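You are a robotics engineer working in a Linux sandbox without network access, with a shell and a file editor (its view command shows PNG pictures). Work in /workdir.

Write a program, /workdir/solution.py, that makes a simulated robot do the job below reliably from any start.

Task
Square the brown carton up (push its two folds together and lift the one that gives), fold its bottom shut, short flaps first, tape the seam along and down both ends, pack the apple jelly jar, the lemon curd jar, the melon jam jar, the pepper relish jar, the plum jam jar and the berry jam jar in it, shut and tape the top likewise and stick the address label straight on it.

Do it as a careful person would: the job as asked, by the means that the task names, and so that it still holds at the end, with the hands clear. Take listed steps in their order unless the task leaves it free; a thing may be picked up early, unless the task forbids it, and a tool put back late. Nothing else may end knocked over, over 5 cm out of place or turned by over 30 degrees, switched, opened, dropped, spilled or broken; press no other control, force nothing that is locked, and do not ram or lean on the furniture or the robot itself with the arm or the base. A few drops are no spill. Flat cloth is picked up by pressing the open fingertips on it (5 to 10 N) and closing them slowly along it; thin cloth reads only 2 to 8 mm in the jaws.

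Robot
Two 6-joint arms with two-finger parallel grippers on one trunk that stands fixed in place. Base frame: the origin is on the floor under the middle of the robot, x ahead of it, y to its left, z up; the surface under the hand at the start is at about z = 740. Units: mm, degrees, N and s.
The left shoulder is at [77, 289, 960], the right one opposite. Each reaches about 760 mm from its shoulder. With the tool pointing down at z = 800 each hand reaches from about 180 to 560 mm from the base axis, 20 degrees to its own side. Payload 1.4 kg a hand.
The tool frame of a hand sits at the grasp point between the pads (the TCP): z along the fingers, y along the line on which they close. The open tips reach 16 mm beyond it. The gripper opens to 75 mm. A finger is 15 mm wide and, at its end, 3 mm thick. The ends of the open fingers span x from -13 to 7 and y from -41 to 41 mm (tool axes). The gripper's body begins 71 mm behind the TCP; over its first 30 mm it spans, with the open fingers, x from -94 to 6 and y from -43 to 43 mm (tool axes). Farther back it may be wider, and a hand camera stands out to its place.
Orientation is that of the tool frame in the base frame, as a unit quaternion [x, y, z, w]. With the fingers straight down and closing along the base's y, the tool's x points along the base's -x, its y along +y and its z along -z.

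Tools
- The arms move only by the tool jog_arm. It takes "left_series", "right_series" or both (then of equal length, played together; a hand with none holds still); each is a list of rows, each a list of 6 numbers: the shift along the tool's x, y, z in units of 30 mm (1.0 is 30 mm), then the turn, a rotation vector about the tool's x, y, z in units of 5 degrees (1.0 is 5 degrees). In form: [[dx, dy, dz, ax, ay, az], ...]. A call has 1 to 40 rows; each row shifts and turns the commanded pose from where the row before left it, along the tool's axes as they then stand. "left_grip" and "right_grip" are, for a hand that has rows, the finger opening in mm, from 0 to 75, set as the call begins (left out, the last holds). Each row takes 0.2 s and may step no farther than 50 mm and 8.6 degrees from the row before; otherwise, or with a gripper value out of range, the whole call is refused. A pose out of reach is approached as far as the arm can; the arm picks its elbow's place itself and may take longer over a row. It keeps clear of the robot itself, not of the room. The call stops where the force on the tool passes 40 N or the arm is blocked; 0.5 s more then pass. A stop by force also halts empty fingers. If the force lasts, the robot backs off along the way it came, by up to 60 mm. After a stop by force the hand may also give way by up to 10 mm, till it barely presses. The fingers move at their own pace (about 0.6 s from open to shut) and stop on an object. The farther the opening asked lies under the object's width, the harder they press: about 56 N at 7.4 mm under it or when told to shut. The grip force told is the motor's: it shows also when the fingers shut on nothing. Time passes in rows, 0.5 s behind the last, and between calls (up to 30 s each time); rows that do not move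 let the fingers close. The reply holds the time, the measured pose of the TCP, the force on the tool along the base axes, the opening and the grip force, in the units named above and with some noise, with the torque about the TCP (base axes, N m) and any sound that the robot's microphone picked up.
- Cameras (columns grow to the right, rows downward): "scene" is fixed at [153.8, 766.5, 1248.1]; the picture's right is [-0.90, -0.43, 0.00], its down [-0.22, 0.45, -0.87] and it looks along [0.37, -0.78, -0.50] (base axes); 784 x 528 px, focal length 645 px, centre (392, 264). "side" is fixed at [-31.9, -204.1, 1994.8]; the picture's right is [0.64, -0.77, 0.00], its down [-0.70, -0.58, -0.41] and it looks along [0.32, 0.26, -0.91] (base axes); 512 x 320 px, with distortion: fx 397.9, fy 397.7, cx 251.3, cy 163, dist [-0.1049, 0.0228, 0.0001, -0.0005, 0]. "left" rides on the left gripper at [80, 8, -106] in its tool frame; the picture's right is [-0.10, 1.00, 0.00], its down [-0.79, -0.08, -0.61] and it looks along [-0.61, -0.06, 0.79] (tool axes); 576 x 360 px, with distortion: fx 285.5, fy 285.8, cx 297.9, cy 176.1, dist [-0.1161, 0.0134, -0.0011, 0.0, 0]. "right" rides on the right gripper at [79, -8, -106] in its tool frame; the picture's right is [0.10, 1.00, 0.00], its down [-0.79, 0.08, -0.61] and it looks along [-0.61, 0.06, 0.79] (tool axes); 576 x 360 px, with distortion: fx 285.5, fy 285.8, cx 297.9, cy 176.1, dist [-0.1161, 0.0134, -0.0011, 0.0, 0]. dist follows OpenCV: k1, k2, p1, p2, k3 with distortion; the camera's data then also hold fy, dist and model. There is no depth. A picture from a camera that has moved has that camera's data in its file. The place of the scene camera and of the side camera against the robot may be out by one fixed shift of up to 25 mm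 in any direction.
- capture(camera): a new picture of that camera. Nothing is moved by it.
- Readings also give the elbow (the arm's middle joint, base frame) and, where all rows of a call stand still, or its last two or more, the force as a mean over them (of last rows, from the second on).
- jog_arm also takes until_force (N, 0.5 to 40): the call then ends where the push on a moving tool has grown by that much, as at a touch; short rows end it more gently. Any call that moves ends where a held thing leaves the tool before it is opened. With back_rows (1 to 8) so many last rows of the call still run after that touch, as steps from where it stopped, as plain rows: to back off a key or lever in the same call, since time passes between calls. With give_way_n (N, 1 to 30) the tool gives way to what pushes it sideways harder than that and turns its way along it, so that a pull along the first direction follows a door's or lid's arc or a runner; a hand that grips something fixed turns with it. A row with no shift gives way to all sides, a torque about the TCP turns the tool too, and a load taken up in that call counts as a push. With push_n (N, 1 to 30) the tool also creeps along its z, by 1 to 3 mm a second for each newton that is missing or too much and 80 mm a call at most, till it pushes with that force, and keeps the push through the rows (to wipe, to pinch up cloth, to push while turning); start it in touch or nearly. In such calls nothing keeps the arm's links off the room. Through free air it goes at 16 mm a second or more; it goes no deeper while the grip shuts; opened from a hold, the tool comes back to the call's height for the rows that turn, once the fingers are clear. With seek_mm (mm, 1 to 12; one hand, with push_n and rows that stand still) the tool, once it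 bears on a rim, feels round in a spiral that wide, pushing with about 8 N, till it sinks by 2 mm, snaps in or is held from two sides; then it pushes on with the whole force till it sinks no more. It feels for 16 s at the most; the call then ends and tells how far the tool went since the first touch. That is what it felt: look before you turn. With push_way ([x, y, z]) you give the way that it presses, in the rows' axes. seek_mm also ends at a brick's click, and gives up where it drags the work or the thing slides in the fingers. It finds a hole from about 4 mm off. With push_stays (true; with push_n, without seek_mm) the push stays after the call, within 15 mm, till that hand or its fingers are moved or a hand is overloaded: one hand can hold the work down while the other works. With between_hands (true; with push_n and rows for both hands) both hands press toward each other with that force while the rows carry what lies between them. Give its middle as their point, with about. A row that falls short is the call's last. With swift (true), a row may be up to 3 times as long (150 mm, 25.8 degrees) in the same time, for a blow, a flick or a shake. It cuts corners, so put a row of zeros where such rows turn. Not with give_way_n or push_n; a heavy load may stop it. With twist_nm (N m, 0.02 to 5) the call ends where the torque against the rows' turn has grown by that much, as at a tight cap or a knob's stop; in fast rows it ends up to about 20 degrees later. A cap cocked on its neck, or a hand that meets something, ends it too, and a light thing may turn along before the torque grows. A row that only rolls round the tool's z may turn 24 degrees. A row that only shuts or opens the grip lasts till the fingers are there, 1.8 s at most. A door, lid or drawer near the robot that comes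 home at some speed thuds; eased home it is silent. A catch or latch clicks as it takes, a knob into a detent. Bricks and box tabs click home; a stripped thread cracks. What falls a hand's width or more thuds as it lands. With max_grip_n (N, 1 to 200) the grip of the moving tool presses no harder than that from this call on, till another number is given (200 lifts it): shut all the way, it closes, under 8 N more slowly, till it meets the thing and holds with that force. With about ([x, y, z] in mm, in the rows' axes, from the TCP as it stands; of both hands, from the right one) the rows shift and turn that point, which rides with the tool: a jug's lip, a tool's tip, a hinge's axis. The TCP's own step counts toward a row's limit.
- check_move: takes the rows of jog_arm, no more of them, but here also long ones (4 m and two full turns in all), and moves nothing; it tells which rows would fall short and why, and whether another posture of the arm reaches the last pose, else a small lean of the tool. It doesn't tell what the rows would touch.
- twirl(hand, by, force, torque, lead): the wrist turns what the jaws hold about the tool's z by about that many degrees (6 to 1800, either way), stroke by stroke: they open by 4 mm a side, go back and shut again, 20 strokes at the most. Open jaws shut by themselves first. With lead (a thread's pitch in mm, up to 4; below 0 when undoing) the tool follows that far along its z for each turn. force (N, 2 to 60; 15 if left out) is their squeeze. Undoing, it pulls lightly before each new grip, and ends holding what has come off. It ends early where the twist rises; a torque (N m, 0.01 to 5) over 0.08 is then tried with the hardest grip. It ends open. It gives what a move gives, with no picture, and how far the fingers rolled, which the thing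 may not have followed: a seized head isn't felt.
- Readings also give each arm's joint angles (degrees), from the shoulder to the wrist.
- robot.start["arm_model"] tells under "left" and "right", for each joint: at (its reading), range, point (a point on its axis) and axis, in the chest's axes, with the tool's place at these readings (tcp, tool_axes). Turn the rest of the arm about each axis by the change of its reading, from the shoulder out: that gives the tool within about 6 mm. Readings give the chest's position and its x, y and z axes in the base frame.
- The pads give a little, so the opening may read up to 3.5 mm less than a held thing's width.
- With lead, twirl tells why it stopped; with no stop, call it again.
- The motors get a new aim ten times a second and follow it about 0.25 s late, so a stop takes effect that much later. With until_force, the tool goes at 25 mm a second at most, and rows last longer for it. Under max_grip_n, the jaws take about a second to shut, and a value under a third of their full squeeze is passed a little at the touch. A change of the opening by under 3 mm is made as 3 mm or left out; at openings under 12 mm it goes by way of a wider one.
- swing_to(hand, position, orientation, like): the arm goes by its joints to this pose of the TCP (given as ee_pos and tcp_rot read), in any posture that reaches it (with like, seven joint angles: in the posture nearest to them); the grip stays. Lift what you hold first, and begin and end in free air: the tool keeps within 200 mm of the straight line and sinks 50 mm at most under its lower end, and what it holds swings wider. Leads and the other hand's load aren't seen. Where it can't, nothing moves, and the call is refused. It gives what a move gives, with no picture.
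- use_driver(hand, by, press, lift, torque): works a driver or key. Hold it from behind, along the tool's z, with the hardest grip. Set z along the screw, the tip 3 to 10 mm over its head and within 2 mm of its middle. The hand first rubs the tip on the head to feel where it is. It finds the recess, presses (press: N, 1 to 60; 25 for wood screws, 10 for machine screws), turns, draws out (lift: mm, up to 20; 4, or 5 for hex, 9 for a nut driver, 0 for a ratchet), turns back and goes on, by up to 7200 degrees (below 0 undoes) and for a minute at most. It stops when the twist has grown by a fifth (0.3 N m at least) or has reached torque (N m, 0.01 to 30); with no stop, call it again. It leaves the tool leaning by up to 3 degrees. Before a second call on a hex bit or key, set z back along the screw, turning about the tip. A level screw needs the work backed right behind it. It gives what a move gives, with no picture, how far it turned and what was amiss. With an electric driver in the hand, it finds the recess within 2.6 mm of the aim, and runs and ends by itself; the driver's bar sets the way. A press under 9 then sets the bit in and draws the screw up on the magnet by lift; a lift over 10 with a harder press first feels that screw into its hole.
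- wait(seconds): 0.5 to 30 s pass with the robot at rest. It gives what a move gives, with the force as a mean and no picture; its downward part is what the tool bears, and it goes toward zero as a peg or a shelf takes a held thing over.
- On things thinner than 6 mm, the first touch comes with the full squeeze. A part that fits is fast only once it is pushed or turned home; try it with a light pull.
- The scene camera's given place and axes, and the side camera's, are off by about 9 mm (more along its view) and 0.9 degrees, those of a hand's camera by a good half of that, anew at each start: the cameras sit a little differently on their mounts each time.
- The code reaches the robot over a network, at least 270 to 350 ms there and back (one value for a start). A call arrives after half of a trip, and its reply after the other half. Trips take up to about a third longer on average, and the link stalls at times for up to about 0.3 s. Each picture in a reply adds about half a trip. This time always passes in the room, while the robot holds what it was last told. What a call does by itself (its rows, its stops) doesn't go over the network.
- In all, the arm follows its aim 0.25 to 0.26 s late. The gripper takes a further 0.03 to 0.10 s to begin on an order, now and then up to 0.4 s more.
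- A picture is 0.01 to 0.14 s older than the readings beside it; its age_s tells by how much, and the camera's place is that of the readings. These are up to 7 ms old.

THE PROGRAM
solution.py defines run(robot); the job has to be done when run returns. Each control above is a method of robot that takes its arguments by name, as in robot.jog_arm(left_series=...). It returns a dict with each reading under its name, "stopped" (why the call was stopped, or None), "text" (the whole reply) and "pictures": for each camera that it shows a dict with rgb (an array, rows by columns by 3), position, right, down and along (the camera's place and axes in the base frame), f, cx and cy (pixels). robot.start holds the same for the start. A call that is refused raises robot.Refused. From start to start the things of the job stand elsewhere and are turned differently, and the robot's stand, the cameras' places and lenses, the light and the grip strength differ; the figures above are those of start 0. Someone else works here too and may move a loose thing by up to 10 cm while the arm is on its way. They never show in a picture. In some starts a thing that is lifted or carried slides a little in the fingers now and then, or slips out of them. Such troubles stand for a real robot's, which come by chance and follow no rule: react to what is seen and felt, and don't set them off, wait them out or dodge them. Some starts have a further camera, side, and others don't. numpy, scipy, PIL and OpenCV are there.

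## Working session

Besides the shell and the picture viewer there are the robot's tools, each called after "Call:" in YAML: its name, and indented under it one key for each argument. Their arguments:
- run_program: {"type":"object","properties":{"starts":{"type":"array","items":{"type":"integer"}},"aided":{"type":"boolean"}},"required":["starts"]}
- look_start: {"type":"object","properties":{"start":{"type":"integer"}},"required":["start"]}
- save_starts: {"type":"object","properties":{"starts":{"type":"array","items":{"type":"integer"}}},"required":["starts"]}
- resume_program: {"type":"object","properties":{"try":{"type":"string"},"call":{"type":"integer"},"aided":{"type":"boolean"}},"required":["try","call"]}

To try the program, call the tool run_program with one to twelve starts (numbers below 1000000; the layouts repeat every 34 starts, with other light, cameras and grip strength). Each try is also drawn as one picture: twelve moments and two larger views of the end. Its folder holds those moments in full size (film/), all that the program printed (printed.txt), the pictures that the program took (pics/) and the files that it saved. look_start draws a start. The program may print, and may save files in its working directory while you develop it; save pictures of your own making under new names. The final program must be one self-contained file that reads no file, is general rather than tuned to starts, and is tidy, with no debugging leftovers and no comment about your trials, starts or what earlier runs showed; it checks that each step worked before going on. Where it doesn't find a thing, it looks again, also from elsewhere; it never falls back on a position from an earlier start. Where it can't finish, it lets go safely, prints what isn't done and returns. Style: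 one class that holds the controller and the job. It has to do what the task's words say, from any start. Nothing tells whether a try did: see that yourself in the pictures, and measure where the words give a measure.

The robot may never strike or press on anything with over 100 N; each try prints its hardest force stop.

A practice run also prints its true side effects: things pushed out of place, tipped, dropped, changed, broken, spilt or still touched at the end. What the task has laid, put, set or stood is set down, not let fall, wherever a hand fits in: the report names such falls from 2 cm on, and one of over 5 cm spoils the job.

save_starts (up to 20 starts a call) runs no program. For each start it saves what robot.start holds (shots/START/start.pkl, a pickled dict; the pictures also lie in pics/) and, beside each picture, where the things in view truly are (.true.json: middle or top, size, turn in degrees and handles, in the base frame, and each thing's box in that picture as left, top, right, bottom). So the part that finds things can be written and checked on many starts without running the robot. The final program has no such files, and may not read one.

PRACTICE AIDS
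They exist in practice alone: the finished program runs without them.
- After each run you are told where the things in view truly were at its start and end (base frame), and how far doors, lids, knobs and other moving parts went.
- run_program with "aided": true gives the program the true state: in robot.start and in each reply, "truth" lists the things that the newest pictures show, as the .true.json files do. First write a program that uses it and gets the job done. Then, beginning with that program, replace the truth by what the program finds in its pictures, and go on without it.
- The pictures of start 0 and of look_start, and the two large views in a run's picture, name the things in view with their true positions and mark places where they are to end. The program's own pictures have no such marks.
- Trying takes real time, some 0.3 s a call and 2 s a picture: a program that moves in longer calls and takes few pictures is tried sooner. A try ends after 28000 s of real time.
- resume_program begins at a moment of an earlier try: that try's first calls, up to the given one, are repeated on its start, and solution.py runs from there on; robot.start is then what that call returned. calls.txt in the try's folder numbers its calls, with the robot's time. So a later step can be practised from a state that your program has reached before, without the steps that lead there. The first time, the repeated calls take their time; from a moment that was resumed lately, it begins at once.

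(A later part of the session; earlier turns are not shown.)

```bash
cd /workdir; cat src/62_placing.py src/75_turning.py src/80_job.py
```

```text
    # ------------------------------------------------------------ the carton's place

    def ease(self, carton, needs):
        """How well the hands reach the way points that are needed with the carton in that place."""
        return 1.5 * min(self.reach(hand, way)[1] for hand, way in needs(sheared(carton, 90)))

    def shutting_ease(self, carton):
        return self.ease(carton, shutting_needs)

    def packing_ease(self, carton):
        return self.ease(carton, packing_needs)

    def worth(self, carton, ease):
        """How good a place is for the carton, by its footing, its room, the hands' ease and its turn."""
        footing = carton.centre[0] - self.places["table edge"][0] - (40 if carton.lower[0] else 72)
        room = self.room_for(carton_blocks(carton), ["carton"])
        return min(footing, room, ease(carton), 18) - 4 * max(abs(heading(carton)) - 3, 0)

    def best_place(self, carton, ease):
        start = vec(*carton.centre[:2], heading(carton))
        places = [changed(carton, np.r_[at - start, np.zeros(5)])
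                  for at in vec(*product(range(355, 466, 10), range(-70, 201, 15), (-1.5, 1)))]
        return max(places, key=lambda other: self.worth(other, ease) - np.linalg.norm(other.centre - carton.centre) / 15)

    def better_place(self, ease, enough=9):
        """Where the carton ought to go, or None if it stands well enough."""
        worth = self.worth(self.carton, ease)
        if worth > enough:
            return None
        best = self.best_place(self.carton, ease)
        return best if self.worth(best, ease) > worth + 6 else None

    def weight(self):
        return 1.5 + JAR_WEIGHT * len(self.packed)

    def tow(self, hand, goal):
        """Draw the carton by the front flap, which the hand holds, till it stands like another."""
        way = nip_front(hand, goal)
        pull = unit(way.p - self.way[hand].p + 0.1 * Z) * (1, 1, 0) * self.weight() / 4
        self.go(hand, raised(self.way[hand], 3), raised(way, 3)._replace(force=pull), way, step=8, exact=True)
        self.carton = goal

    def shift(self, ease, enough=9):
        """Look at the squared carton, and bring it to a better place unless it stands well enough."""
        for attempt in range(4):
            self.park("left")
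            self.track("right")
            carton, goal = self.carton, self.better_place(ease, enough - 2 * attempt)
            if not goal:
                return
            if carton.axes[2, 2] > 0.9 and carton.upper[FRONT] < 20:
                hand = HANDS[int(carton.centre[1] < 0)]
                self.park(OTHER[hand])
                self.nip(hand, nip_front(hand, carton))
                self.tow(hand, goal)
                self.release(hand, 32)
                self.go(hand, backed(self.way[hand], 50))
            else:
                start, end = (vec(*c.centre[:2], heading(c)) for c in (carton, goal))
                top = carton.centre[2] + np.abs(carton.axes[2]) @ (0, SHORT / 2 + CARD, LONG_HINGE + 2)
                reached = self.slide("carton", stepped([start, end]), top, 160, self.weight())
                self.carton = changed(carton, np.r_[reached - start, np.zeros(5)])
        raise self.Failed("the carton does not go to its place")

    # ------------------------------------------------------------ turning the carton over

    def clasps(self, grip_point, goal, roll):
        """The carton, lifted by a point of its ends and tipped a quarter turn away from the robot
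        onto a place, step by step; with each step the pivot, the azimuth and the hands' roll."""
        carton, steps = self.carton, []
        for t, up in [(0, 0), *((t, 12) for t in np.linspace(0, 1, 11)), (1, -3)]:
            left = max(0, 1 - 2 * t)
            axes = rz(heading(carton) * left) @ ry(90 * t) @ rz(-heading(carton)) @ carton.axes
            pivot = within(carton, *grip_point) * left + vec(*goal, 0) * (1 - left)
            between = resting(carton._replace(centre=pivot - axes @ grip_point, axes=axes))
            steps.append((between, within(between, *grip_point) + Z * up, heading(carton) * left, roll - 90 * t))
        return steps

    def quarter_turn(self, grip_point, wanted):
        """Tip the carton between both hands, and put it down near a place."""
        rooms = {hand: self.room(hand, 50, ["carton", "table"]) for hand in HANDS}
        edge = self.places["table edge"][0]

        def merit(goal, steps):
            hands = min(rooms[hand](*(clasp(hand, *steps[k][1:], off) for k, off in ((0, 16), (4, 0), (8, 0), (-1, 16))))
                        for hand in HANDS)
            space = min(self.room_for(carton_blocks(carton), ["carton"]) for carton, *_ in steps[3::3])
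            return min(hands, 15) + 3 * min(hands, 2) + 2 * min(space, steps[-1][0].centre[0] - edge - 45, 12) \
                - np.linalg.norm(goal - wanted) / 8
        self.shift(lambda carton: 2 * max(self.ease(carton, lambda carton: [
            (hand, clasp(hand, within(carton, *grip_point), heading(carton), roll, off)) for hand in HANDS for off in (0, 16)])
            for roll in ROLLS), 6)
        plans = [(goal, self.clasps(grip_point, goal, roll))
                 for goal, roll in product(vec(*product(range(340, 461, 20), (-20, 0, 20))), ROLLS)]
        steps = max(plans, key=lambda plan: merit(*plan))[1]
        for hand in HANDS:
            self.travel(hand, clasp(hand, *steps[0][1:], 16), grip=50)
        self.settle(*HANDS)
        self.move({hand: [clasp(hand, *steps[0][1:], 5), clasp(hand, *steps[0][1:], 1, 8)] for hand in HANDS}, step=4)
        self.move({hand: [clasp(hand, *step[1:], 1, 8) for step in steps[1:]] for hand in HANDS}, step=8, swing=3)
        self.carton = steps[-1][0]
        self.move({hand: [clasp(hand, *steps[-1][1:], off) for off in (4, 16)] for hand in HANDS}, step=8)

    def tip_over(self):
        self.quarter_turn(vec(0, -15, 0), (410, 0))

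    def set_upright(self):
        self.quarter_turn(vec(0, 0, -22), self.best_place(upright(410, -20, lower=90), self.packing_ease).centre[:2])
        self.carton = upright(*self.carton.centre[:2], lower=90)

    # ------------------------------------------------------------ the label

    def label_ways(self, label):
        """The way to pinch the label's free end, and to peel it off."""
        edge = vec(*label[:2], LABEL_HEIGHT - 9) - rz(label[2]) @ X * LABEL_SIZE[0] / 2
        return [level_hand(edge + rz(label[2]) @ vec(forth, 0, up), label[2]) for forth, up in
                ((-45, 60), (-30, 0), (14, 0), (14, 12), (5, 20), (-20, 30), (-40, 50), (-50, 90), (-50, 130))]

    def make_room_for_label(self):
        self.park("left")
        self.seek("right", "label")
        hand = np.vstack([self.arm("right", self.reach("right", way)[0], hand_balls("right", 44))
                          for way in self.label_ways(self.places["label"])])
        self.shift(lambda carton: min(block_gap(hand, stacked(carton_blocks(carton))), self.ease(carton, label_needs)))

    def stick_label(self):
        """Lay the label along the back flap; the left hand presses it down while the right one slides out."""
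        carton = self.carton
        self.approach("right", "label", lambda label: self.label_ways(label)[0], 44)
        _, before, pinch, *peel = self.label_ways(self.places["label"])
        self.go("right", before, exact=True)
        self.go("right", pinch, step=6)
        self.take("right", "address label", 0.35, balls=[0, 0, 60, 45])
        self.go("right", *peel, step=5)
        lay, press = partial(laying, carton), partial(on_label, carton)
        self.travel("right", lay(20, 100), exact=True)
        self.go("right", lay(20, 70), exact=True)
        self.go("right", lay(20, 58), lay(26, 45), lay(34, 25), lay(37, 8), step=5)
        self.carried["right"] = np.zeros((0, 4))
        self.travel("left", press(-40, 30), grip=0, exact=True)
        self.go("left", press(-40, 0, 4), press(-40, 0, 8), step=5)
        self.go("left", press(-40, 15), press(-8, 25), press(-8, 0, 4), press(-8, 0, 9), step=5)
        self.release("right", 10)
        self.go("right", *(lay(*stage) for stage in ((50, 10), (65, 10), (80, 12), (100, 20), (130, 40))), step=4)
        self.go("left", press(-8, 25), press(38, 25), press(38, 0, 4), press(38, 0, 8), step=5)
        self.go("left", press(38, 25), press(-60, 70), step=8)

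    # ------------------------------------------------------------ the job

    def steps(self):
        def shutting(end):
            return [(f"fold the {end}'s right flap", lambda: self.fold_short_flap(RIGHT)),
                    (f"fold the {end}'s left flap", lambda: self.fold_short_flap(LEFT)),
                    (f"fold the {end}'s long flaps", self.fold_long_flaps),
                    (f"tack the {end}", self.tack),
                    (f"tape the {end}", self.tape)]
        return [("find the things", self.survey),
                ("move the jars aside", self.clear_table),
                ("square the carton up", self.square_up),
                ("stand the carton up", self.stand_up),
                ("lay the tape gun ready", self.ready_gun),
                *shutting("bottom"),
                ("tip the carton over", self.tip_over),
                ("set the carton upright", self.set_upright),
                ("pack the jars", self.pack),
                *shutting("top"),
                ("put the tape gun back", self.return_gun),
                ("make room for the label", self.make_room_for_label),
                ("stick the label on", self.stick_label),
                ("draw the hands back", lambda: self.park(*HANDS))]

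    def withdraw(self):
        """Put down or let go of what is held, and take both hands away."""
        if self.holding in ("gun", *JAR_HUES):
            hand, way, width = self.taken
            self.rest(hand)
            if abs(self.opening(hand) - width) < 4:
                self.travel(hand, raised(way, 20), exact=True)
                self.set_down(hand, way, ABOUT_JAR)
            else:
                self.places[self.holding] = vec(*self.point(hand, self.load[hand][1])[:2], self.places[self.holding][2])
        for hand in HANDS:
            self.release(hand, min(self.opening(hand) + 30, 75))
            self.go(hand, over(self.way[hand], 0.7))
        self.park(*HANDS)

    def work(self):
        """Do the steps in turn, each with a few tries; tell what is left if one cannot be done."""
        steps, troubles = self.steps(), []
        while steps and len(troubles) < 3:
            try:
                if troubles:
                    self.withdraw()
                steps[0][1]()
                steps, troubles = steps[1:], []
            except (self.Failed, self.robot.Refused) as trouble:
                self.note("TROUBLE", steps[0][0], trouble)
                troubles.append(trouble)
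        if steps:
            print(f"Stopped: {troubles[-1]}. Not done: " + "; ".join(text for text, _ in steps) + ".")
            with suppress(self.Failed, self.robot.Refused):
                self.withdraw()


def run(robot):
    Packer(robot).work()
```

```bash
cd /workdir; cat src/39_poses.py src/40_motion.py
```

```text
# ---------------------------------------------------------------- how the hands meet the things

PAD = vec(-3, 0, 0)
NIP = vec(-3, 0, 8)
KNUCKLE = vec(-3, 0, 13)
ROLLER = vec(141.5, -50.5, GUN_MIDDLE)
ON_TOP, ON_END = LONG_HINGE + 13.5, LONG / 2 + 16  # the roller's axis on the shut carton, from the carton's middle
ROLLS = (46, 54, 62)  # how far the hands may be rolled as they clasp the carton to tip it
ASIDE = -410.0  # jars wait to the right of this y
ABOUT_JAR = 68  # the opening with which the fingers go about a jar
CARRY_HEIGHT = TABLE + 35  # where a jar is held to be moved on the table
# The folds give only when pushed at the level of their creases. With the outer finger on the table,
# the inner one is at that height above it when the hand has that tilt and opening.
AT_FOLD = {"left": (4.0, 24, 4.0), "right": (8.7, 20, 19.4)}
# The hand on the gun's handle, in the gun's axes: as it can be taken where it lies, and as it is used.
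GUN_CARRY = Way(vec(-68, -17, GUN_MIDDLE - 4), lean(0, 24))
GUN_USE = Way(vec(-65, -17, GUN_MIDDLE - 8), ry(-15) @ DOWN @ rz(180))
GUN_BALLS = vec([-135, -17, 0, 22], [-45, -17, 0, 22], [105, -25, 0, 28], [141, -50, -14, 15], [141, -50, 14, 15],
                *[(33 + 30 * cos(a), 8 + 30 * sin(a), 0, 29) for a in range(0, 360, 60)]) + (0, 0, GUN_MIDDLE, 0)
# Where the jars go: along the carton, the TCP's place across it, the hand's tilt along and across it,
# and the height at which the jar is held.
Slot = namedtuple("Slot", "along across tilt side hold")
SLOTS = [Slot(along, across, tilt, side, hold) for along, tilt, hold in ((-73, 40, 772), (68, 3, 780), (-5, 0, 778))
         for across, side in ((-23, -13), (28, 18))]


def stretch(spot):
    """How far a spot on the table is from the right arm's foot."""
    return np.linalg.norm((spot - shoulder("right"))[:2])


def raised(way, by):
    return way._replace(p=way.p + Z * by, force=NONE)


def backed(way, by):
    return way._replace(p=way.p - way.R[:, 2] * by, force=NONE)


def over(way, share=1.0):
    """Above and behind a way point, where the hand's camera sees what the hand is going for."""
    return raised(backed(way, 40 * share), 40 * share)


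def stepped(places):
    """A path through places (x, y, yaw) in short steps."""
    return np.vstack([places[0], *(np.linspace(a, b, 2 + int(np.linalg.norm((b - a) * (1, 1, 3)) / 15))[1:]
                                   for a, b in zip(places, places[1:]))])


def heading(carton):
    """The azimuth of the direction across the carton's length."""
    return atan(carton.axes[0, 0], -carton.axes[1, 0])


def within(carton, along, across, up):
    return carton.centre + carton.axes @ vec(along, across, up)


def aimed(azimuth, tilt, x):
    """The axes of a tool that is tilted toward an azimuth, with its x as near as may be to a direction."""
    z = lean(azimuth, tilt)[:, 2]
    return frame(z, cross(z, x))


def sheared(carton, corner):
    """The carton with another corner angle and its front wall where it was."""
    shift = vec(cos(corner) - cos(carton.corner), sin(corner) - sin(carton.corner), 0) * SHORT / 2
    return carton._replace(centre=within(carton, *shift), corner=corner)


def folded(carton, flap, fold):
    return carton._replace(upper=np.where(np.arange(4) == flap, fold, carton.upper))


def at_fold(hand, flat, inward, up, lean_more=0, squeeze=0, press=0):
    """A fingertip at a crease of the flat carton, or some way inward of it and above it."""
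    (height, tilt, opening), side = AT_FOLD[hand], SIDE[hand]
    R = rz(flat[2]) @ rx(-side * (tilt + lean_more)) @ ry(-np.interp(flat[0], (400, 520), (0, 25))) @ DOWN
    outward = rz(flat[2]) @ Y * side
    point = vec(*flat[:2], TABLE + height + up) + outward * ((LONG + SHORT) / 2 - inward)
    return place(point, R, -outward * squeeze - Z * press, (4, -side * (opening / 2 + 3), 16))


def opening_shift(flat):
    """How far the carton slides to the right as it opens, to stay within the right hand's reach."""
    return np.clip(flat[1] - 70, 0, 150)


def opening_ways(flat, corner, squeeze=0, felt=None):
    """Both hands at the folds of the carton opened that far; felt tells where they met the folds."""
    (left, left_up), (right, right_up) = ((felt or {}).get(hand, (0, 0)) for hand in HANDS)
    shift, climb = np.interp(corner, (55, 90), (0, opening_shift(flat))), np.interp(corner, (45, 58), (0, 12))
    rise, hard = SHORT * sin(corner) - np.interp(corner, (50, 90), (0, 12)), max(squeeze - 12, 0)
    return {"left": at_fold("left", flat, left + shift + climb * cos(corner) / max(sin(corner), 0.5), left_up + climb,
                            np.interp(corner, (60, 90), (0, 10)), squeeze - hard / 2, 0.7 * hard),
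            "right": at_fold("right", flat, right - shift + SHORT * (1 - cos(corner)) * (1 - min(hard, 3) / 5), right_up + rise,
                             np.interp(corner, (10, 23, 50, 90), (0, 22, 22, 10)), squeeze, hard / 5)}


def opened(flat):
    """The lying carton as it springs back after the opening."""
    return resting(sheared(flat_carton(*(flat - opening_shift(flat) * Y)), 44))


def on_flap(carton, flap, fold, tilt, up=62, along=0, off=0, push=0, extra=NONE, slant=0):
    """Fingertips on an upper flap, side by side along its crease."""
    (middle, out, level), a = walls(carton)[flap], carton.axes[:, 2]
    rising, inward = a * cos(fold) - out * sin(fold), -out * cos(fold) - a * sin(fold)
    hinge = middle + a * (SHORT_HINGE, LONG_HINGE)[flap // 2] + level * along
    R = aimed(atan(-out[1], -out[0]) + slant, tilt, out)
    return place(hinge + rising * up - inward * (9 + off), R, inward * push + extra, KNUCKLE)


def nip_front(hand, carton):
    """The fingers about the top of the front flap, on the hand's own side."""
    (middle, _, e), (_, n, a) = walls(carton)[FRONT], carton.axes.T
    side = SIDE[hand]
    R = turn(-side * 33 * n) @ frame(-a, side * n)
    aside = np.interp(90 + side * (carton.corner - 90), (42, 80), (46, 70))
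    return place(middle - e * side * aside + a * (LONG_HINGE + FLAP - 19), R, at=NIP)


def nip_upper(carton, bend=0):
    """The right hand's fingers about the flap of the wall that is uppermost in the lying carton."""
    (middle, _, e), (_, n, a) = walls(carton)[BACK], carton.axes.T
    R = turn(-bend * e) @ turn(30 * n) @ frame(-a, -n)
    return place(middle - e * 30 + a * (LONG_HINGE + FLAP - 22), R, at=NIP)


def nip_back(carton, fold, press=0):
    """The left hand's fingers about the left end of the back flap, with their flat sides toward the seam."""
    e, n, a = carton.axes.T
    rising = a * cos(fold) - n * sin(fold)
    z = e * cos(28) - rising * sin(28)
    return place(within(carton, -90, (SHORT + CARD) / 2, LONG_HINGE) + rising * 50, frame(z, cross(z, rising)), -a * press, NIP)


def on_short_flaps(carton, height, along=0, push=0):
    """The right hand's open fingers, one on each short flap."""
    e, _, a = carton.axes.T
    return place(within(carton, along, -25, SHORT_HINGE + 2 + height), turn(20 * e) @ frame(-a, -e), -a * push)


def on_long_flaps(carton, fold, push=0):
    """The right hand's half open fingers across the seam, one of them going with the front flap."""
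    _, n, a = carton.axes.T
    point = within(carton, 85, 54 * (sin(fold) - 1) - 2 * cos(fold), LONG_HINGE + 2 + 54 * cos(fold))
    return place(point, lean(heading(carton) + 90, 45), push * (n * cos(fold) / 2 - a))


def on_front_edge(carton, height, force=NONE):
    """The right hand's shut fingers on the shut carton, laid low to leave the seam free."""
    return place(within(carton, 38, -57, LONG_HINGE + 2.5 + height), lean(heading(carton) + 15, 68, -78), force)


def on_gun(gun, grasp):
    return Way(vec(*gun[:2], 0) + rz(gun[2]) @ grasp.p, rz(gun[2]) @ grasp.R)


def rolling(carton, along, up, slope, force=NONE, across=0):
    """The left hand with the gun's roller at a place of the carton and its nose sloping to the right."""
    e, _, a = carton.axes.T
    nose, keel = e * sin(slope) - a * cos(slope), e * cos(slope) + a * sin(slope)
    R = np.column_stack([nose, keel, cross(nose, keel)]) @ GUN_USE.R
    return place(within(carton, along, across, up), R, carton.axes @ force, GUN_USE.R.T @ (ROLLER - GUN_USE.p))


def clasp(hand, pivot, azimuth, roll, off=0, push=0):
    """Open fingertips against the end wall on the hand's side, rolled about the carton's length."""
    inward, under = rz(azimuth) @ -Y * SIDE[hand], rz(azimuth) @ ry(-roll) @ -Z
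    z, x = inward * cos(16) + under * sin(16), under * cos(16) - inward * sin(16)
    return place(pivot - inward * (LONG / 2 + CARD + off), frame(z, cross(z, x)), inward * push, (-8, 0, 16))


def on_jar(spot, azimuth, tilt, height):
    """The fingers about a jar; a hand that lies low takes it nearer to its tips."""
    return place(vec(*spot[:2], height), lean(azimuth, tilt), at=PAD + Z * np.interp(tilt, (45, 63, 65), (0, 11, 20)))


def in_carton(carton, along, across, height, tilt, side=0):
    """The right hand with a jar in the open carton."""
    R = turn(side * carton.axes[:, 0]) @ lean(heading(carton) + 90, tilt)
    return place(vec(*within(carton, along, across, 0)[:2], height), R, at=PAD)


def into_slot(carton, slot):
    """The way down to a jar's slot, with the wrist and the camera clear of the flaps."""
    entry, tilt = min(slot.along, 30) + 15 * (slot.along < -30), max(slot.tilt, 15)
    return [in_carton(carton, entry, 0, 975, tilt), in_carton(carton, entry, 0, 935, tilt),
            in_carton(carton, slot.along, 0, 850, slot.tilt),
            *(in_carton(carton, slot.along, slot.across, slot.hold + up, slot.tilt, slot.side) for up in (38, 12))]


def level_hand(point, azimuth):
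    """The right hand nearly level, with its fingers one above the other."""
    return place(point, lean(azimuth, 57, 90))


def laying(carton, along, up):
    """The right hand with the label over the back flap."""
    return level_hand(within(carton, along, 32, LONG_HINGE + 2 + up), heading(carton) + 90)


def on_label(carton, along, up, push=0):
    """The left hand's shut fingers on the label."""
    return place(within(carton, along, 32, LONG_HINGE + 2 + up), aimed(heading(carton) - 70, 20, Y), -Z * push)


def shutting_needs(carton):
    """The hands' way points that are hardest to reach in shutting and taping a carton."""
    return [("left", backed(nip_back(carton, 75), 45)), ("left", nip_back(carton, 40)), ("left", on_flap(carton, LEFT, 0, 45, off=30)),
            ("left", rolling(carton, -ON_END, -5, 50)), ("left", rolling(carton, 140, 84, 20)),
            ("right", on_short_flaps(carton, 70, 15)), ("right", on_flap(carton, RIGHT, 124, 24))]


def packing_needs(carton):
    return [("right", way) for slot in SLOTS[::2] for way in into_slot(carton, slot)[::2]]


def label_needs(carton):
    return [("right", laying(carton, 20, 100)), ("right", laying(carton, 130, 40)), ("left", on_label(carton, 38, 25))]


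class Packer:
    """The controller of both arms and the packing job."""

    class Failed(Exception):
        """A step that could not be done."""

    def __init__(self, robot):
        self.robot = robot
        self.reading = robot.start
        self.error = {h: np.zeros(len(ARM_SPREAD)) for h in HANDS}
        self.error["scene"] = np.zeros(6)
        self.load = {h: (0.0, NONE) for h in HANDS}
        self.sense = {h: np.zeros(6) for h in HANDS}
        self.trim = {h: np.zeros(6) for h in HANDS}
        self.holding = self.taken = None
        self.carried = {h: np.zeros((0, 4)) for h in HANDS}
        self.places, self.parking, self.packed = {"clutter": NONE}, {}, []
        self.carton = self.gun_home = None
        self.gains = {camera: white_balance(robot.start["pictures"][camera]["rgb"]) for camera in self.error}
        self.aim, self.meant, self.way, self.seat = {}, {}, {}, {}
        for hand in HANDS:
            self.resync(hand)
            (p, R), (eye, axes) = self.pose(hand), camera_pose(robot.start["pictures"][hand])
            self.seat[hand] = (R.T @ (eye - p), R.T @ axes)

    def note(self, *words):
        pass

    def require(self, condition, otherwise):
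        if not condition:
            raise self.Failed(otherwise)

    # ------------------------------------------------------------ where the hands are

    def joints(self, hand):
        R = Rotation.from_quat(self.reading[hand + "_tcp_rot"]).as_matrix()
        return inverse(hand, np.array(self.reading[hand + "_ee_pos"]), R)[0]

    def opening(self, hand):
        return self.reading[hand + "_opening"]

    def burden(self, hand, q, force=NONE, at=TIP):
        """Joint torques for what the hand carries and for the force that it exerts."""
        weight, centre = self.load[hand]
        return torques(hand, q, weight * Z, centre) + torques(hand, q, force, at)

    def links(self, hand, q):
        """The angles of the links when the motors read q."""
        way = self.way.get(hand, Way(NONE, DOWN))
        return q + droop(hand, q, self.burden(hand, q, way.force, way.at)) - PLAY * self.sense[hand]

    def pose(self, hand):
        """The TCP's true pose, as far as it is known."""
        return true_pose(hand, self.links(hand, self.joints(hand)), self.error[hand])

    def point(self, hand, at=TIP):
        p, R = self.pose(hand)
        return p + R @ at

    def resync(self, hand):
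        """After a call that fell short the arm's aim is where it stands."""
        self.aim[hand] = self.meant[hand] = self.joints(hand)
        self.trim[hand] = np.zeros(6)
        self.way.pop(hand, None)
        self.way[hand] = Way(*self.pose(hand))

    def solve(self, hand, way):
        """The joint readings at which the hand truly is at a way point."""
        q = true_inverse(hand, way.p, way.R, self.error[hand])
        return q - droop(hand, q, self.burden(hand, q, way.force, way.at))

    # ------------------------------------------------------------ moving

    def aims_along(self, hand, ways):
        """Joint aims that make up for the arm's give and friction along a path."""
        aims = []
        for way in ways:
            q = self.solve(hand, way)
            step = (q - self.meant[hand]) / 0.25
            self.sense[hand] = np.clip(self.sense[hand] + step, -1, 1)
            self.meant[hand], self.way[hand] = q, way
            lead = GIVE * self.burden(hand, q, way.force, way.at) + (FRICTION + PLAY) * self.sense[hand]
            aims.append(np.clip(q + lead + self.trim[hand], LOW + 0.5, HIGH - 0.5))
        return aims

    def rows(self, hand, start, aims):
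        p, R = forward(hand, start)
        rows = []
        for q in aims:
            p1, R1 = forward(hand, q)
            rows.append(np.r_[R.T @ (p1 - p) / 30, turn_of(R.T @ R1) / 5])
            p, R = p1, R1
        return np.array(rows)

    def play(self, aims, grip=None, rest=1):
        """Run series of joint aims; fails where the robot stops short."""
        series = {h: [self.aim[h]] for h in aims}
        for k in range(max(len(a) for a in aims.values()) + rest):
            goal = {h: a[min(k, len(a) - 1)] for h, a in aims.items()}
            sizes = np.array([self.rows(h, series[h][-1], [goal[h]])[0] for h in aims])
            shift, swing = np.linalg.norm(sizes.reshape(-1, 2, 3), axis=2).max(0) * (30, 5)
            count = 1 + int(max(shift / 45, swing / 8))
            for h in aims:
                series[h] += list(np.linspace(series[h][-1], goal[h], count + 1)[1:])
        for first in range(1, min(map(len, series.values())), 40):
            call = {h + "_grip": float(opening) for h, opening in (grip or {}).items()}
            for h in aims:
                part = series[h][first:first + 40]
                call[h + "_series"] = self.rows(h, self.aim[h], part).tolist()
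                self.aim[h] = part[-1]
            self.reading = self.robot.jog_arm(**call)
            why = self.reading["stopped"] or ""
            if "held thing left" in why and not self.holding:
                first += int(re.search(r"row (\d+)", why)[1]) - 1
                self.aim.update({h: self.joints(h) for h in aims})
                return self.play({h: series[h][first:] for h in aims}, grip, 0)
            if why or "out of reach" in self.reading["text"]:
                for h in aims:
                    self.resync(h)
                raise self.Failed(why or "a place was out of reach")

    def move(self, paths, step=20, swing=5, **options):
        """Take one hand or both along straight pieces through way points, in step."""
        fine = {h: [self.way[h]] for h in paths}
        for k in range(max(len(p) for p in paths.values())):
            legs = {h: (fine[h][-1], p[min(k, len(p) - 1)]) for h, p in paths.items()}
            count = 1 + int(max(max(np.linalg.norm(b.p - a.p) / step,
                                    np.linalg.norm(turn_of(a.R.T @ b.R)) / swing,
                                    np.linalg.norm(b.force - a.force) / 3) for a, b in legs.values()))
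            for h, (a, b) in legs.items():
                fine[h] += [blend(a, b, (i + 1) / count) for i in range(count)]
        self.play({h: self.aims_along(h, fine[h][1:]) for h in paths}, **options)

    def settle(self, *hands):
        """Bring hands in free air the last millimetres to their way points."""
        for _ in range(2):
            aims = {}
            for h in hands:
                off = np.linalg.norm(self.miss(h))
                self.require(off < 28, f"the {h} hand is held up")
                if off < 1.5:
                    continue
                short = np.clip(self.meant[h] + PLAY * self.sense[h] - self.joints(h), -5, 5)
                short[np.abs(short) < 0.12] = 0
                sense = np.where(short == 0, self.sense[h], np.sign(short))
                self.trim[h] = np.clip(self.trim[h] + 0.4 * short, -3, 3)
                aims[h] = [self.aim[h] + short + 0.8 * FRICTION * (sense - self.sense[h])]
                self.sense[h] = sense
            if not aims:
                break
            self.play(aims, rest=2)

    def go(self, hand, *ways, grip=None, exact=False, **options):
        self.move({hand: ways}, grip=None if grip is None else {hand: grip}, rest=2 if exact else 1, **options)
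        if exact:
            self.settle(hand)

    def grip(self, hand, opening):
        self.play({hand: [self.aim[hand]]}, grip={hand: opening}, rest=3)
        return self.opening(hand)

    def rest(self, hand):
        self.play({hand: [self.aim[hand]]}, rest=1)

    def shifted(self, hand, by):
        return self.way[hand]._replace(p=self.way[hand].p + by, force=NONE)

    def miss(self, hand):
        """From where the hand is meant to be to where it is."""
        way = self.way[hand]
        return self.point(hand, way.at) - way.p - way.R @ way.at

    def feel(self, ways, tries=2):
        """Press hands on surfaces with their way points' forces; gives how far beyond these the surfaces lie."""
        depths = dict.fromkeys(ways, 0.0)
        for _ in range(tries):
            self.move({h: [w._replace(p=w.p + unit(w.force) * depths[h])] for h, w in ways.items()}, step=5, rest=2)
            depths = {h: depths[h] + self.miss(h) @ unit(w.force) for h, w in ways.items()}
        return depths

    # ------------------------------------------------------------ keeping clear

    def reach(self, hand, way):
        """The arm's posture at a way point, and how many degrees it keeps from its limits."""
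        return inverse(hand, way.p - self.error[hand][FOOT], way.R)

    def posture(self, hand):
        return self.reach(hand, self.way[hand])[0]

    def arm(self, hand, q, balls):
        return arm_balls(hand, q, balls) + (*self.error[hand][FOOT], 0)

    def arm_now(self, hand):
        return self.arm(hand, self.posture(hand), self.balls(hand))

    def balls(self, hand, opening=None):
        opening = self.opening(hand) if opening is None else opening
        return np.vstack([hand_balls(hand, opening), self.carried[hand]])

    def obstacles(self, but=()):
        things = {name: placed_blocks(KINDS[name].solid, vec(x, y, 0), rz(yaw)) for name, (x, y, yaw) in self.places.items()}
        things.update(table=[TABLE_TOP], carton=carton_blocks(self.carton) if self.carton else [])
        return stacked(ROBOT_BODY + [b for name, blocks in things.items() if name not in but for b in blocks])

    def clearance(self, hand, opening=None, but=()):
        """A function that tells how far a posture of the arm keeps from everything else."""
        other = OTHER[hand]
        balls, beside, blocks = self.balls(hand, opening), self.arm_now(other), self.obstacles([*but, self.holding])

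        def clearance(q):
            arm = self.arm(hand, q, balls)
            return min(np.inf if other in but else gap(arm, beside),
                       gap(arm[:len(balls)], arm[-4:]), block_gap(arm[:-3], blocks))
        return clearance

    def room(self, hand, opening, but=()):
        """A function that tells how much room, in reach and among things, a hand has at way points."""
        clearance = self.clearance(hand, opening, [*but, OTHER[hand]])

        def room(*ways):
            postures, margins = zip(*(self.reach(hand, way) for way in ways))
            reach = min(margins)
            return min(CLEAR, 2 * reach, *(map(clearance, postures) if reach > 0 else ())) + min(reach, 30) / 20
        return room

    def room_for(self, blocks, but=()):
        """How far blocks on the table keep from the things there."""
        points = block_shape(blocks, 40).points
        return min(CLEAR, block_gap(np.column_stack([points, 0 * points[:, 0]]), self.obstacles([*but, "table"])))

    def travel(self, hand, way, grip=None, exact=False):
        """Take a hand to a way point round whatever is known to be in the way."""
        goal, margin = self.reach(hand, way)
        self.require(margin > -5, f"the {hand} hand cannot reach its place")
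        above = [self.reach(hand, raised(backed(end, back), up)) for end in (self.way[hand], way)
                 for up, back in ((40, 0), (90, 0), (150, 0), (220, 0), (0, 50), (40, 50), (90, 100))]
        clearance = self.clearance(hand, max(self.opening(hand), grip or 0))
        path = route(self.posture(hand), goal, clearance, [q for q, left in above if left > -20])
        self.require(path is not None, f"there is no free way for the {hand} hand")
        ways = []
        for a, b in zip(path, path[1:]):
            count = 1 + int(np.abs(b - a) @ vec(1, 1, 1, 0.6, 0.6, 0.6) / 8)
            poses = [forward(hand, q) for q in np.linspace(a, b, count + 1)[[*range(1, count + 1), count]]]
            ways += [Way(p + self.error[hand][FOOT], R) for p, R in poses]
        self.play({hand: self.aims_along(hand, ways[:-2] + [way])}, rest=2 if exact else 1,
                  grip=None if grip is None else {hand: grip})
        if exact:
            self.settle(hand)
```

```bash
cd /workdir; cat src/10_geometry.py src/20_model.py src/30_shapes.py src/33_things.py
```

```text
"""Erect a flat carton, tape its bottom, pack six jars in it, tape its top and label it."""
import re
from collections import namedtuple
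from contextlib import suppress
from functools import lru_cache, partial
from itertools import product, takewhile

import cv2
import numpy as np
from scipy import ndimage
from scipy.optimize import least_squares
from scipy.sparse.csgraph import dijkstra
from scipy.spatial.transform import Rotation

# ---------------------------------------------------------------- the robot (mm, degrees, N)

HANDS = ("left", "right")
OTHER = {"left": "right", "right": "left"}
SIDE = {"left": 1, "right": -1}
LOW = np.array([-148.0, -88, 2, -88, 2, -118])
HIGH = np.array([173.0, 118, 175, 88, 178, 118])
UPPER_ARM, WRIST_LINK = 264.0, 74.0
FOREARM = np.array([245.0, 0, 60])
HAND_OFFSET = np.array([44.0, 0, 166.3])
FLANGE = np.array([[0.0, 0, 1], [0, 1, 0], [-1, 0, 0]])
GIVE = np.degrees(1 / np.array([80.0, 80, 80, 10, 10, 10]))  # servo give, degrees per N m
FRICTION = np.array([0.35, 0.9, 1.0, 1.0, 0.65, 0.6])  # how far a joint rests short of its aim
# What the motors do not read: the links' give to a push and to their weight, in degrees per N m,
# and the gears' play, which goes with the load or else against the motion.
FLEX = np.array([0.09, 0.08, 0.08, 0.2, 0.2, 0.2])
SAG = np.array([0, 0.03, 0, 0.26, 0, 0])
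LASH = np.array([0, 0.15, 0.15, 0.13, 0.14, 0.09])
PLAY = np.array([0.15, 0.06, 0.01, 0.01, 0.06, 0.07])
LINK_MASS = (1.4, 1.0, 0.45, 0.4, 0.7)
TIP = np.array([-3.0, 0, 16])
DOWN = np.diag([-1.0, 1, -1])
X, Y, Z = np.eye(3)
NONE = np.zeros(3)

# A point of a path: the TCP's pose, and the force that the hand exerts at a point of the tool.
Way = namedtuple("Way", "p R force at", defaults=(NONE, TIP))


def vec(*values):
    return np.array(values, float)


def unit(v):
    v = np.asarray(v, float)
    return v / np.linalg.norm(v, axis=-1, keepdims=True)


def cross(a, b):
    return np.array([a[1] * b[2] - a[2] * b[1], a[2] * b[0] - a[0] * b[2], a[0] * b[1] - a[1] * b[0]])


def cos(angle):
    return np.cos(np.radians(angle))


def sin(angle):
    return np.sin(np.radians(angle))


def atan(y, x):
    return np.degrees(np.arctan2(y, x))


def wrap(angle, period=360):
    return (angle + period / 2) % period - period / 2


def rx(angle):
    c, s = cos(angle), sin(angle)
    return np.array([[1, 0, 0], [0, c, -s], [0, s, c]])


def ry(angle):
    c, s = cos(angle), sin(angle)
    return np.array([[c, 0, s], [0, 1, 0], [-s, 0, c]])


def rz(angle):
    c, s = cos(angle), sin(angle)
    return np.array([[c, -s, 0], [s, c, 0], [0, 0, 1]])


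def turn(rotation_vector):
    return cv2.Rodrigues(np.radians(np.asarray(rotation_vector, float)))[0]


def turn_of(R):
    return np.degrees(Rotation.from_matrix(R).as_rotvec())


def frame(z, y):
    """The axes whose z is given and whose y is as near as may be to the given one."""
    z = unit(z)
    y = unit(y - z * (z @ y))
    return np.column_stack([cross(y, z), y, z])


def lean(azimuth, tilt, roll=0):
    """The axes of a tool that points down, tilted toward an azimuth, with its camera behind it."""
    return rz(azimuth) @ ry(-tilt) @ DOWN @ rz(roll)


def place(point, R, force=NONE, at=TIP):
    """The way point that brings the tool's point `at` to `point`."""
    at = np.asarray(at, float)
    return Way(np.asarray(point, float) - R @ at, R, np.asarray(force, float), at)


def blend(a, b, t):
    """Between two way points, with the second one's tool point on a straight line."""
    R = a.R @ turn(turn_of(a.R.T @ b.R) * t)
    point = (1 - t) * (a.p + a.R @ b.at) + t * (b.p + b.R @ b.at)
    return place(point, R, (1 - t) * a.force + t * b.force, b.at)


def shoulder(hand):
    return vec(60, 300 * SIDE[hand], 960)


def chain(hand, q):
    """The TCP's pose, and a point on each joint's axis with that axis."""
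    s = SIDE[hand]
    R1 = rz(-s * q[0])
    p2 = shoulder(hand) + 20 * R1[:, 0]
    p3 = p2 + UPPER_ARM * (R1 @ ry(q[1]))[:, 2]
    p4 = p3 + R1 @ ry(q[1] + q[2] - 90) @ FOREARM
    R4 = R1 @ ry(q[1] + q[2] + q[3] - 90)
    p5 = p4 + WRIST_LINK * R4[:, 0]
    R5 = R4 @ rz(s * (q[4] - 90))
    R = R5 @ rx(-s * q[5]) @ FLANGE
    points = np.array([shoulder(hand), p2, p3, p4, p5, p5])
    axes = np.array([-s * Z, R1[:, 1], R1[:, 1], R1[:, 1], s * R4[:, 2], -s * R5[:, 0]])
    return p5 + R @ HAND_OFFSET, R, points, axes


def forward(hand, q):
    return chain(hand, q)[:2]


def inverse(hand, p, R):
    """Joint angles for a pose, and how many degrees are left to the nearest limit."""
    s = SIDE[hand]
    w = p - R @ HAND_OFFSET - shoulder(hand)
    azimuth = atan(w[1], w[0])
    R1 = rz(azimuth)
    z = R1.T @ R[:, 2]
    yaw = np.degrees(np.arcsin(np.clip(z[1], -1, 1)))
    pitch = wrap(atan(-z[2], z[0]) - 60) + 60
    out = np.hypot(w[0], w[1]) - 20 - WRIST_LINK * cos(pitch)
    up = w[2] + WRIST_LINK * sin(pitch)
    a, b = UPPER_ARM, np.linalg.norm(FOREARM)
    beyond = np.hypot(out, up) - a - b
    d = np.clip(np.hypot(out, up), 20, a + b - 1e-6)
    q2 = atan(out, up) - np.degrees(np.arccos(np.clip((a * a + d * d - b * b) / (2 * a * d), -1, 1)))
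    bend = 180 - np.degrees(np.arccos(np.clip((a * a + b * b - d * d) / (2 * a * b), -1, 1)))
    q3 = bend + atan(FOREARM[2], FOREARM[0])
    M = (R1 @ ry(pitch) @ rz(yaw)).T @ R @ FLANGE.T
    q = vec(-s * azimuth, q2, q3, pitch - q2 - q3 + 90, 90 + s * yaw, -s * atan(M[2, 1], M[1, 1]))
    stretch = (bend - 10) / 2 if beyond < 0 else -5 - beyond
    return q, min((q - LOW).min(), (HIGH - q).min(), stretch)


def torques(hand, q, force, at):
    """Joint torques (N m) with which the arm exerts a force at a point of its tool."""
    p, R, points, axes = chain(hand, q)
    return (np.cross(p + R @ at - points, force) * axes).sum(1) / 1000


def weight_torques(hand, q):
    """Joint torques (N m) that the arm's own weight puts on it."""
    _, R, points, axes = chain(hand, q)
    middles = (points[1:4] + points[2:5]) / 2
    centres = np.vstack([middles, points[4], points[4] + R @ vec(5, 0, 70)])
    arms = centres[None] - points[:, None]
    moments = arms[..., 0] * axes[:, 1:2] - arms[..., 1] * axes[:, 0:1]
    return (np.triu(np.ones((6, 6)))[:, 1:] * moments) @ LINK_MASS * 9.81e-3




def droop(hand, q, effort):
    """How far the links stand from their motors under their weight and the torques that they exert."""
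    weight = weight_torques(hand, q)
    return SAG * weight - FLEX * effort + LASH * np.tanh((weight - effort) / 0.05)


# What a start leaves unknown about an arm: its joints' zeros, the place and the tilt of its foot,
# and the place and the turn of its camera.
OFFSET, FOOT, TILT, MOUNT = slice(0, 6), slice(6, 9), slice(9, 12), slice(12, 18)
ARM_SPREAD = np.r_[1.2, 1.5, 1.5, 2.5, 1.7, 2.2, [6.0] * 3, 0.4, 0.4, 0, [5.0] * 3, [0.5] * 3]
SCENE_SPREAD = vec(15, 15, 15, 0.8, 0.8, 0.8)
# The edges that outline the tip of an open finger in its hand's camera, in tool axes.
FINGER_EDGES = vec([[5, 37.5, 16.2], [-4, 37.5, 15.6]], [[-4, 37.5, 15.6], [-11, 37.5, 8.8]],
                   [[6.2, 40.5, 13.5], [6.2, 44.7, -8.5]])
FINGERS = np.array([FINGER_EDGES * (1, -1, 1), FINGER_EDGES])


def true_pose(hand, q, error):
    (p, R), tilt = forward(hand, q + error[OFFSET]), turn(error[TILT])
    return shoulder(hand) + error[FOOT] + tilt @ (p - shoulder(hand)), tilt @ R


def true_inverse(hand, p, R, error):
    tilt = turn(error[TILT])
    q = inverse(hand, shoulder(hand) + tilt.T @ (p - shoulder(hand) - error[FOOT]), tilt.T @ R)[0]
    return q - error[OFFSET]


# ---------------------------------------------------------------- shapes, to keep clear of things

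Block = namedtuple("Block", "centre axes half")
TABLE = 740.0
CLEAR = 25.0
ROBOT_BODY = [Block(vec(0, 0, 795), np.eye(3), vec(172, 430, 60)), Block(vec(-50, 0, 1200), np.eye(3), vec(70, 70, 400))]
ROBOT_BODY += [Block(shoulder(hand) - 40 * Z, np.eye(3), vec(50, 50, 80)) for hand in HANDS]
TABLE_TOP = Block(vec(500, 0, TABLE - 500), np.eye(3), vec(2000, 2000, 500))


def hand_balls(hand, opening):
    """Balls (x, y, z, radius) that fill the fingers, the gripper and the camera, in tool axes."""
    finger = [(-3, 1, 9, 8), (-5, 3, -8, 10), (-7, 5, -28, 13), (-28, 6, -38, 12), (-8, 8, -48, 14),
              (-50, 8, -54, 13), (-10, 24, -68, 16), (-44, 22, -68, 16), (-78, 22, -68, 16)]
    balls = [(x, s * (opening / 2 + y), z, r) for x, y, z, r in finger for s in (-1, 1)]
    balls += [(x, y, -87, 21) for x in (-14, -44, -74) for y in (-24, 24)]
    side = 8 * SIDE[hand]
    return np.array(balls + [(-44, 0, -120, 32), (-44, 0, -160, 34), (12, side, -135, 14),
                             (45, side, -128, 12), (80, side, -115, 22)], float)


def moved(balls, p, R):
    return np.column_stack([p + balls[:, :3] @ R.T, balls[:, 3]])


def arm_balls(hand, q, balls):
    """The hand's balls and the arm's in the base frame."""
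    p, R, points, axes = chain(hand, q)
    motor, ahead = SIDE[hand] * axes[4], unit(points[3] - points[2])
    elbow = points[2] + ahead * 35 + cross(ahead, axes[2]) * 45
    wrist = [points[4] + motor * 64, points[4] + motor * 20, (points[3] + points[4]) / 2]
    links = [*wrist, *np.linspace(points[3], elbow, 6), *np.linspace(points[2], points[1], 6)[:-1]]
    return np.vstack([moved(balls, p, R), np.column_stack([links, [36, 33, 35, 48, 46, 45, 45, 47, 52, 46, 45, 45, 45, 45]])])


def gap(a, b):
    """The least distance between two sets of balls."""
    return (np.linalg.norm(a[:, None, :3] - b[:, :3], axis=2) - a[:, None, 3] - b[:, 3]).min()


def stacked(blocks):
    return [np.array(part) for part in zip(*blocks)]


def block_gap(balls, stack):
    """The least distance between balls and stacked blocks."""
    centres, axes, halves = stack
    out = np.abs((balls[None, :, :3] - centres[:, None]) @ axes) - halves[:, None]
    return (np.linalg.norm(np.maximum(out, 0), axis=2) + np.minimum(out.max(2), 0) - balls[:, 3]).min()


def hits(eye, points, blocks):
    """Which rays from an eye through points meet a block."""
    centres, axes, halves = stacked(blocks)
    start, along = (eye - centres)[:, None] @ axes, (points - eye) @ axes + 1e-9
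    middle, half = -start / along, halves[:, None] / np.abs(along)
    return ((middle - half).max(2) < (middle + half).min(2)).any(0)


def standing(place_on_table, yaw, size):
    """A block that stands on the table."""
    return Block(vec(*place_on_table[:2], TABLE + size[2] / 2), rz(yaw), vec(*size) / 2)


def route(start, goal, clearance, extra):
    """Joint waypoints of a short path between two postures that keeps CLEAR, or less near its
    ends where they have less. `extra` are postures worth passing through."""
    weights = vec(1, 1, 1, 0.5, 0.5, 0.3)
    ends = [(q, clearance(q) - 2) for q in (start, goal)]

    def free(q, need):
        return clearance(q) >= min(need, *(c + np.linalg.norm((q - end) * weights) for end, c in ends))

    def passable(a, b, need):
        count = 2 + int(np.linalg.norm((b - a) * weights) / 2)
        return all(free(a + (b - a) * t, need) for t in rng.permutation(np.linspace(0, 1, count + 1)[1:-1]))

    rng = np.random.default_rng(0)
    for need, samples in ((CLEAR, 0), (CLEAR, 80), (CLEAR / 2, 160), (3, 240)):
        drawn = [start + (goal - start) * np.clip(rng.uniform(-0.3, 1.3), 0, 1)
                 + rng.normal(size=6) * rng.uniform(3, 25) for _ in range(samples)]
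        nodes = np.array([start, goal] + [q for q in np.clip(extra + drawn, LOW + 4, HIGH - 4) if free(q, need)])
        cost = np.linalg.norm((nodes[:, None] - nodes) * weights, axis=2) + 5
        known = set()
        for _ in range(400):
            before = dijkstra(cost, indices=1, return_predecessors=True)[1]
            if before[0] < 0:
                break
            path = [0]
            while path[-1] != 1:
                path.append(before[path[-1]])
            for a, b in zip(path, path[1:]):
                if (a, b) not in known and not passable(nodes[a], nodes[b], need):
                    cost[a, b] = cost[b, a] = 0
                    break
                known.add((a, b))
            else:
                return nodes[path]
    return None


# ---------------------------------------------------------------- the things

# A shape is a set of points on a thing's edges with the edges' directions. If it has blocks, what
# counts of it in a picture is their silhouette; else it is a level outline that runs anticlockwise.
Shape = namedtuple("Shape", "points along blocks", defaults=((),))

LONG, SHORT, CARD, FLAP = 210.0, 150.0, 4.0, 75.0
LONG_HINGE, SHORT_HINGE = 51.5, 47.5  # from the middle of the walls, along the carton's axis
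JAR_TOP, JAR_WEIGHT = TABLE + 43, 2.7
LABEL_SIZE, LABEL_HEIGHT = vec(114, 76), TABLE + 75

# The carton's axes run to the right along the front wall, across to the back wall, and along the
# walls' creases to the end that is worked on. `corner` is the angle between the front and the left
# wall; `upper` and `lower` tell how far the flaps of that end and of the other one are folded in.
Carton = namedtuple("Carton", "centre axes corner upper lower")
LEFT, RIGHT, FRONT, BACK = range(4)


def walls(carton):
    """For the left, right, front and back wall: its middle, its outward and its level direction."""
    e, n, _ = carton.axes.T
    side, out = e * cos(carton.corner) + n * sin(carton.corner), e * sin(carton.corner) - n * cos(carton.corner)
    return [(carton.centre + to + outward * CARD / 2, outward, level) for to, outward, level in
            ((-e * LONG / 2, -out, side), (e * LONG / 2, out, side), (-side * SHORT / 2, -n, e), (side * SHORT / 2, n, e))]


def carton_blocks(carton):
    blocks, axis = [], carton.axes[:, 2]
    for k, (middle, out, level) in enumerate(walls(carton)):
        half, hinge = ((SHORT / 2, SHORT_HINGE), (LONG / 2, LONG_HINGE))[k // 2]
        blocks.append(Block(middle, np.column_stack([level, axis, out]), vec(half - 1, hinge, CARD / 2)))
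        for end, fold in ((axis, carton.upper[k]), (-axis, carton.lower[k])):
            up, face = end * cos(fold) - out * sin(fold), out * cos(fold) + end * sin(fold)
            blocks.append(Block(middle + end * hinge + up * FLAP / 2, np.column_stack([level, up, face]),
                                vec(half - 3, FLAP / 2, CARD / 2)))
    return blocks


def resting(carton):
    """The carton raised or lowered till it rests on the table."""
    lowest = min(b.centre[2] - np.abs(b.axes[2]) @ b.half for b in carton_blocks(carton))
    return carton._replace(centre=carton.centre + Z * (TABLE - lowest))


def flat_carton(x, y, yaw):
    """The flat carton; at yaw 0 its bottom flaps point to the robot."""
    return resting(Carton(vec(x, y, 0), rz(yaw) @ np.column_stack([-Y, Z, -X]), 2.0, np.zeros(4), np.zeros(4)))


def upright(x, y, yaw=0, upper=0, lower=0):
    """The squared carton with an end up; at yaw 0 its front wall faces the robot."""
    axes = rz(yaw) @ np.column_stack([-Y, X, Z])
    return resting(Carton(vec(x, y, 0), axes, 90.0, np.zeros(4) + upper, np.zeros(4) + lower))


def changed(carton, change):
    """The carton shifted in x and y, turned, sheared, and with its upper flaps folded further."""
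    return resting(Carton(carton.centre + vec(*change[:2], 0), rz(change[2]) @ carton.axes,
                          carton.corner + change[3], carton.upper + change[4:8], carton.lower))


def block_shape(blocks, spacing=18):
    """Blocks with points along their edges, but for the short ones."""
    edges = [line(*(b.centre + b.axes @ (b.half * np.roll((end, u, v), k)) for end in (-1, 1)), spacing)
             for b in blocks for k in range(3) if b.half[k] > 5 for u in (-1, 1) for v in (-1, 1)]
    return joined(*edges)._replace(blocks=tuple(blocks))


def drum(centre, radius, half_height, count=3):
    """Blocks that make up an upright cylinder."""
    half = vec(radius, radius * np.tan(np.pi / 2 / count), half_height)
    return tuple(Block(centre, rz(k * 180 / count), half) for k in range(count))


def circle(centre, radius, count=24):
    angles = np.arange(count) * 360 / count
    out = np.column_stack([cos(angles), sin(angles), 0 * angles])
    return Shape(centre + radius * out, np.cross(Z, out))


def rectangle(centre, size, spacing=10):
    corners = vec([1, 1, 0], [-1, 1, 0], [-1, -1, 0], [1, -1, 0], [1, 1, 0]) * (*size, 0) / 2 + centre
    return joined(*(line(a, b, spacing) for a, b in zip(corners, corners[1:])))


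def line(a, b, spacing=10):
    points = np.linspace(a, b, 3 + int(np.linalg.norm(b - a) / spacing + 0.01))[1:-1]
    return Shape(points, np.tile(unit(b - a), (len(points), 1)))


def joined(*shapes):
    points, along, blocks = zip(*shapes)
    return Shape(np.vstack(points), np.vstack(along), sum(blocks, ()))


def placed_blocks(blocks, p, R):
    return tuple(Block(p + R @ b.centre, R @ b.axes, b.half) for b in blocks)


def posed(shape, p, R):
    return Shape(p + shape.points @ R.T, shape.along @ R.T, placed_blocks(shape.blocks, p, R))


def placed(shape, x, y, yaw=0):
    return posed(shape, vec(x, y, 0), rz(yaw))


def mirrored(shape):
    """A level outline together with its mirror image in the plane x = 0."""
    return joined(shape, Shape(shape.points * (-1, 1, 1), shape.along * (1, -1, -1)))


# The lit upper face of the flat carton at yaw 0, and the slits between the flaps of its upper layer.
FLAT_OUTLINE = mirrored(joined(*(line(vec(*a), vec(*b), 8) for a, b in (
    ((0, -181.2, 752), (50, -181.2, 752)), ((56, -177.3, 753), (124, -177.3, 753)),
    ((126.6, -174, 753), (126.6, 24, 753)), ((126.2, 36, 745), (126.2, 174, 745)),
    ((120, 177.3, 747.7), (56, 177.3, 747.7)), ((50, 181.2, 746.5), (0, 181.2, 746.5))))))
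FLAT_SLITS = mirrored(line(vec(58, 30, 752), vec(118, 30, 752), 5))
```

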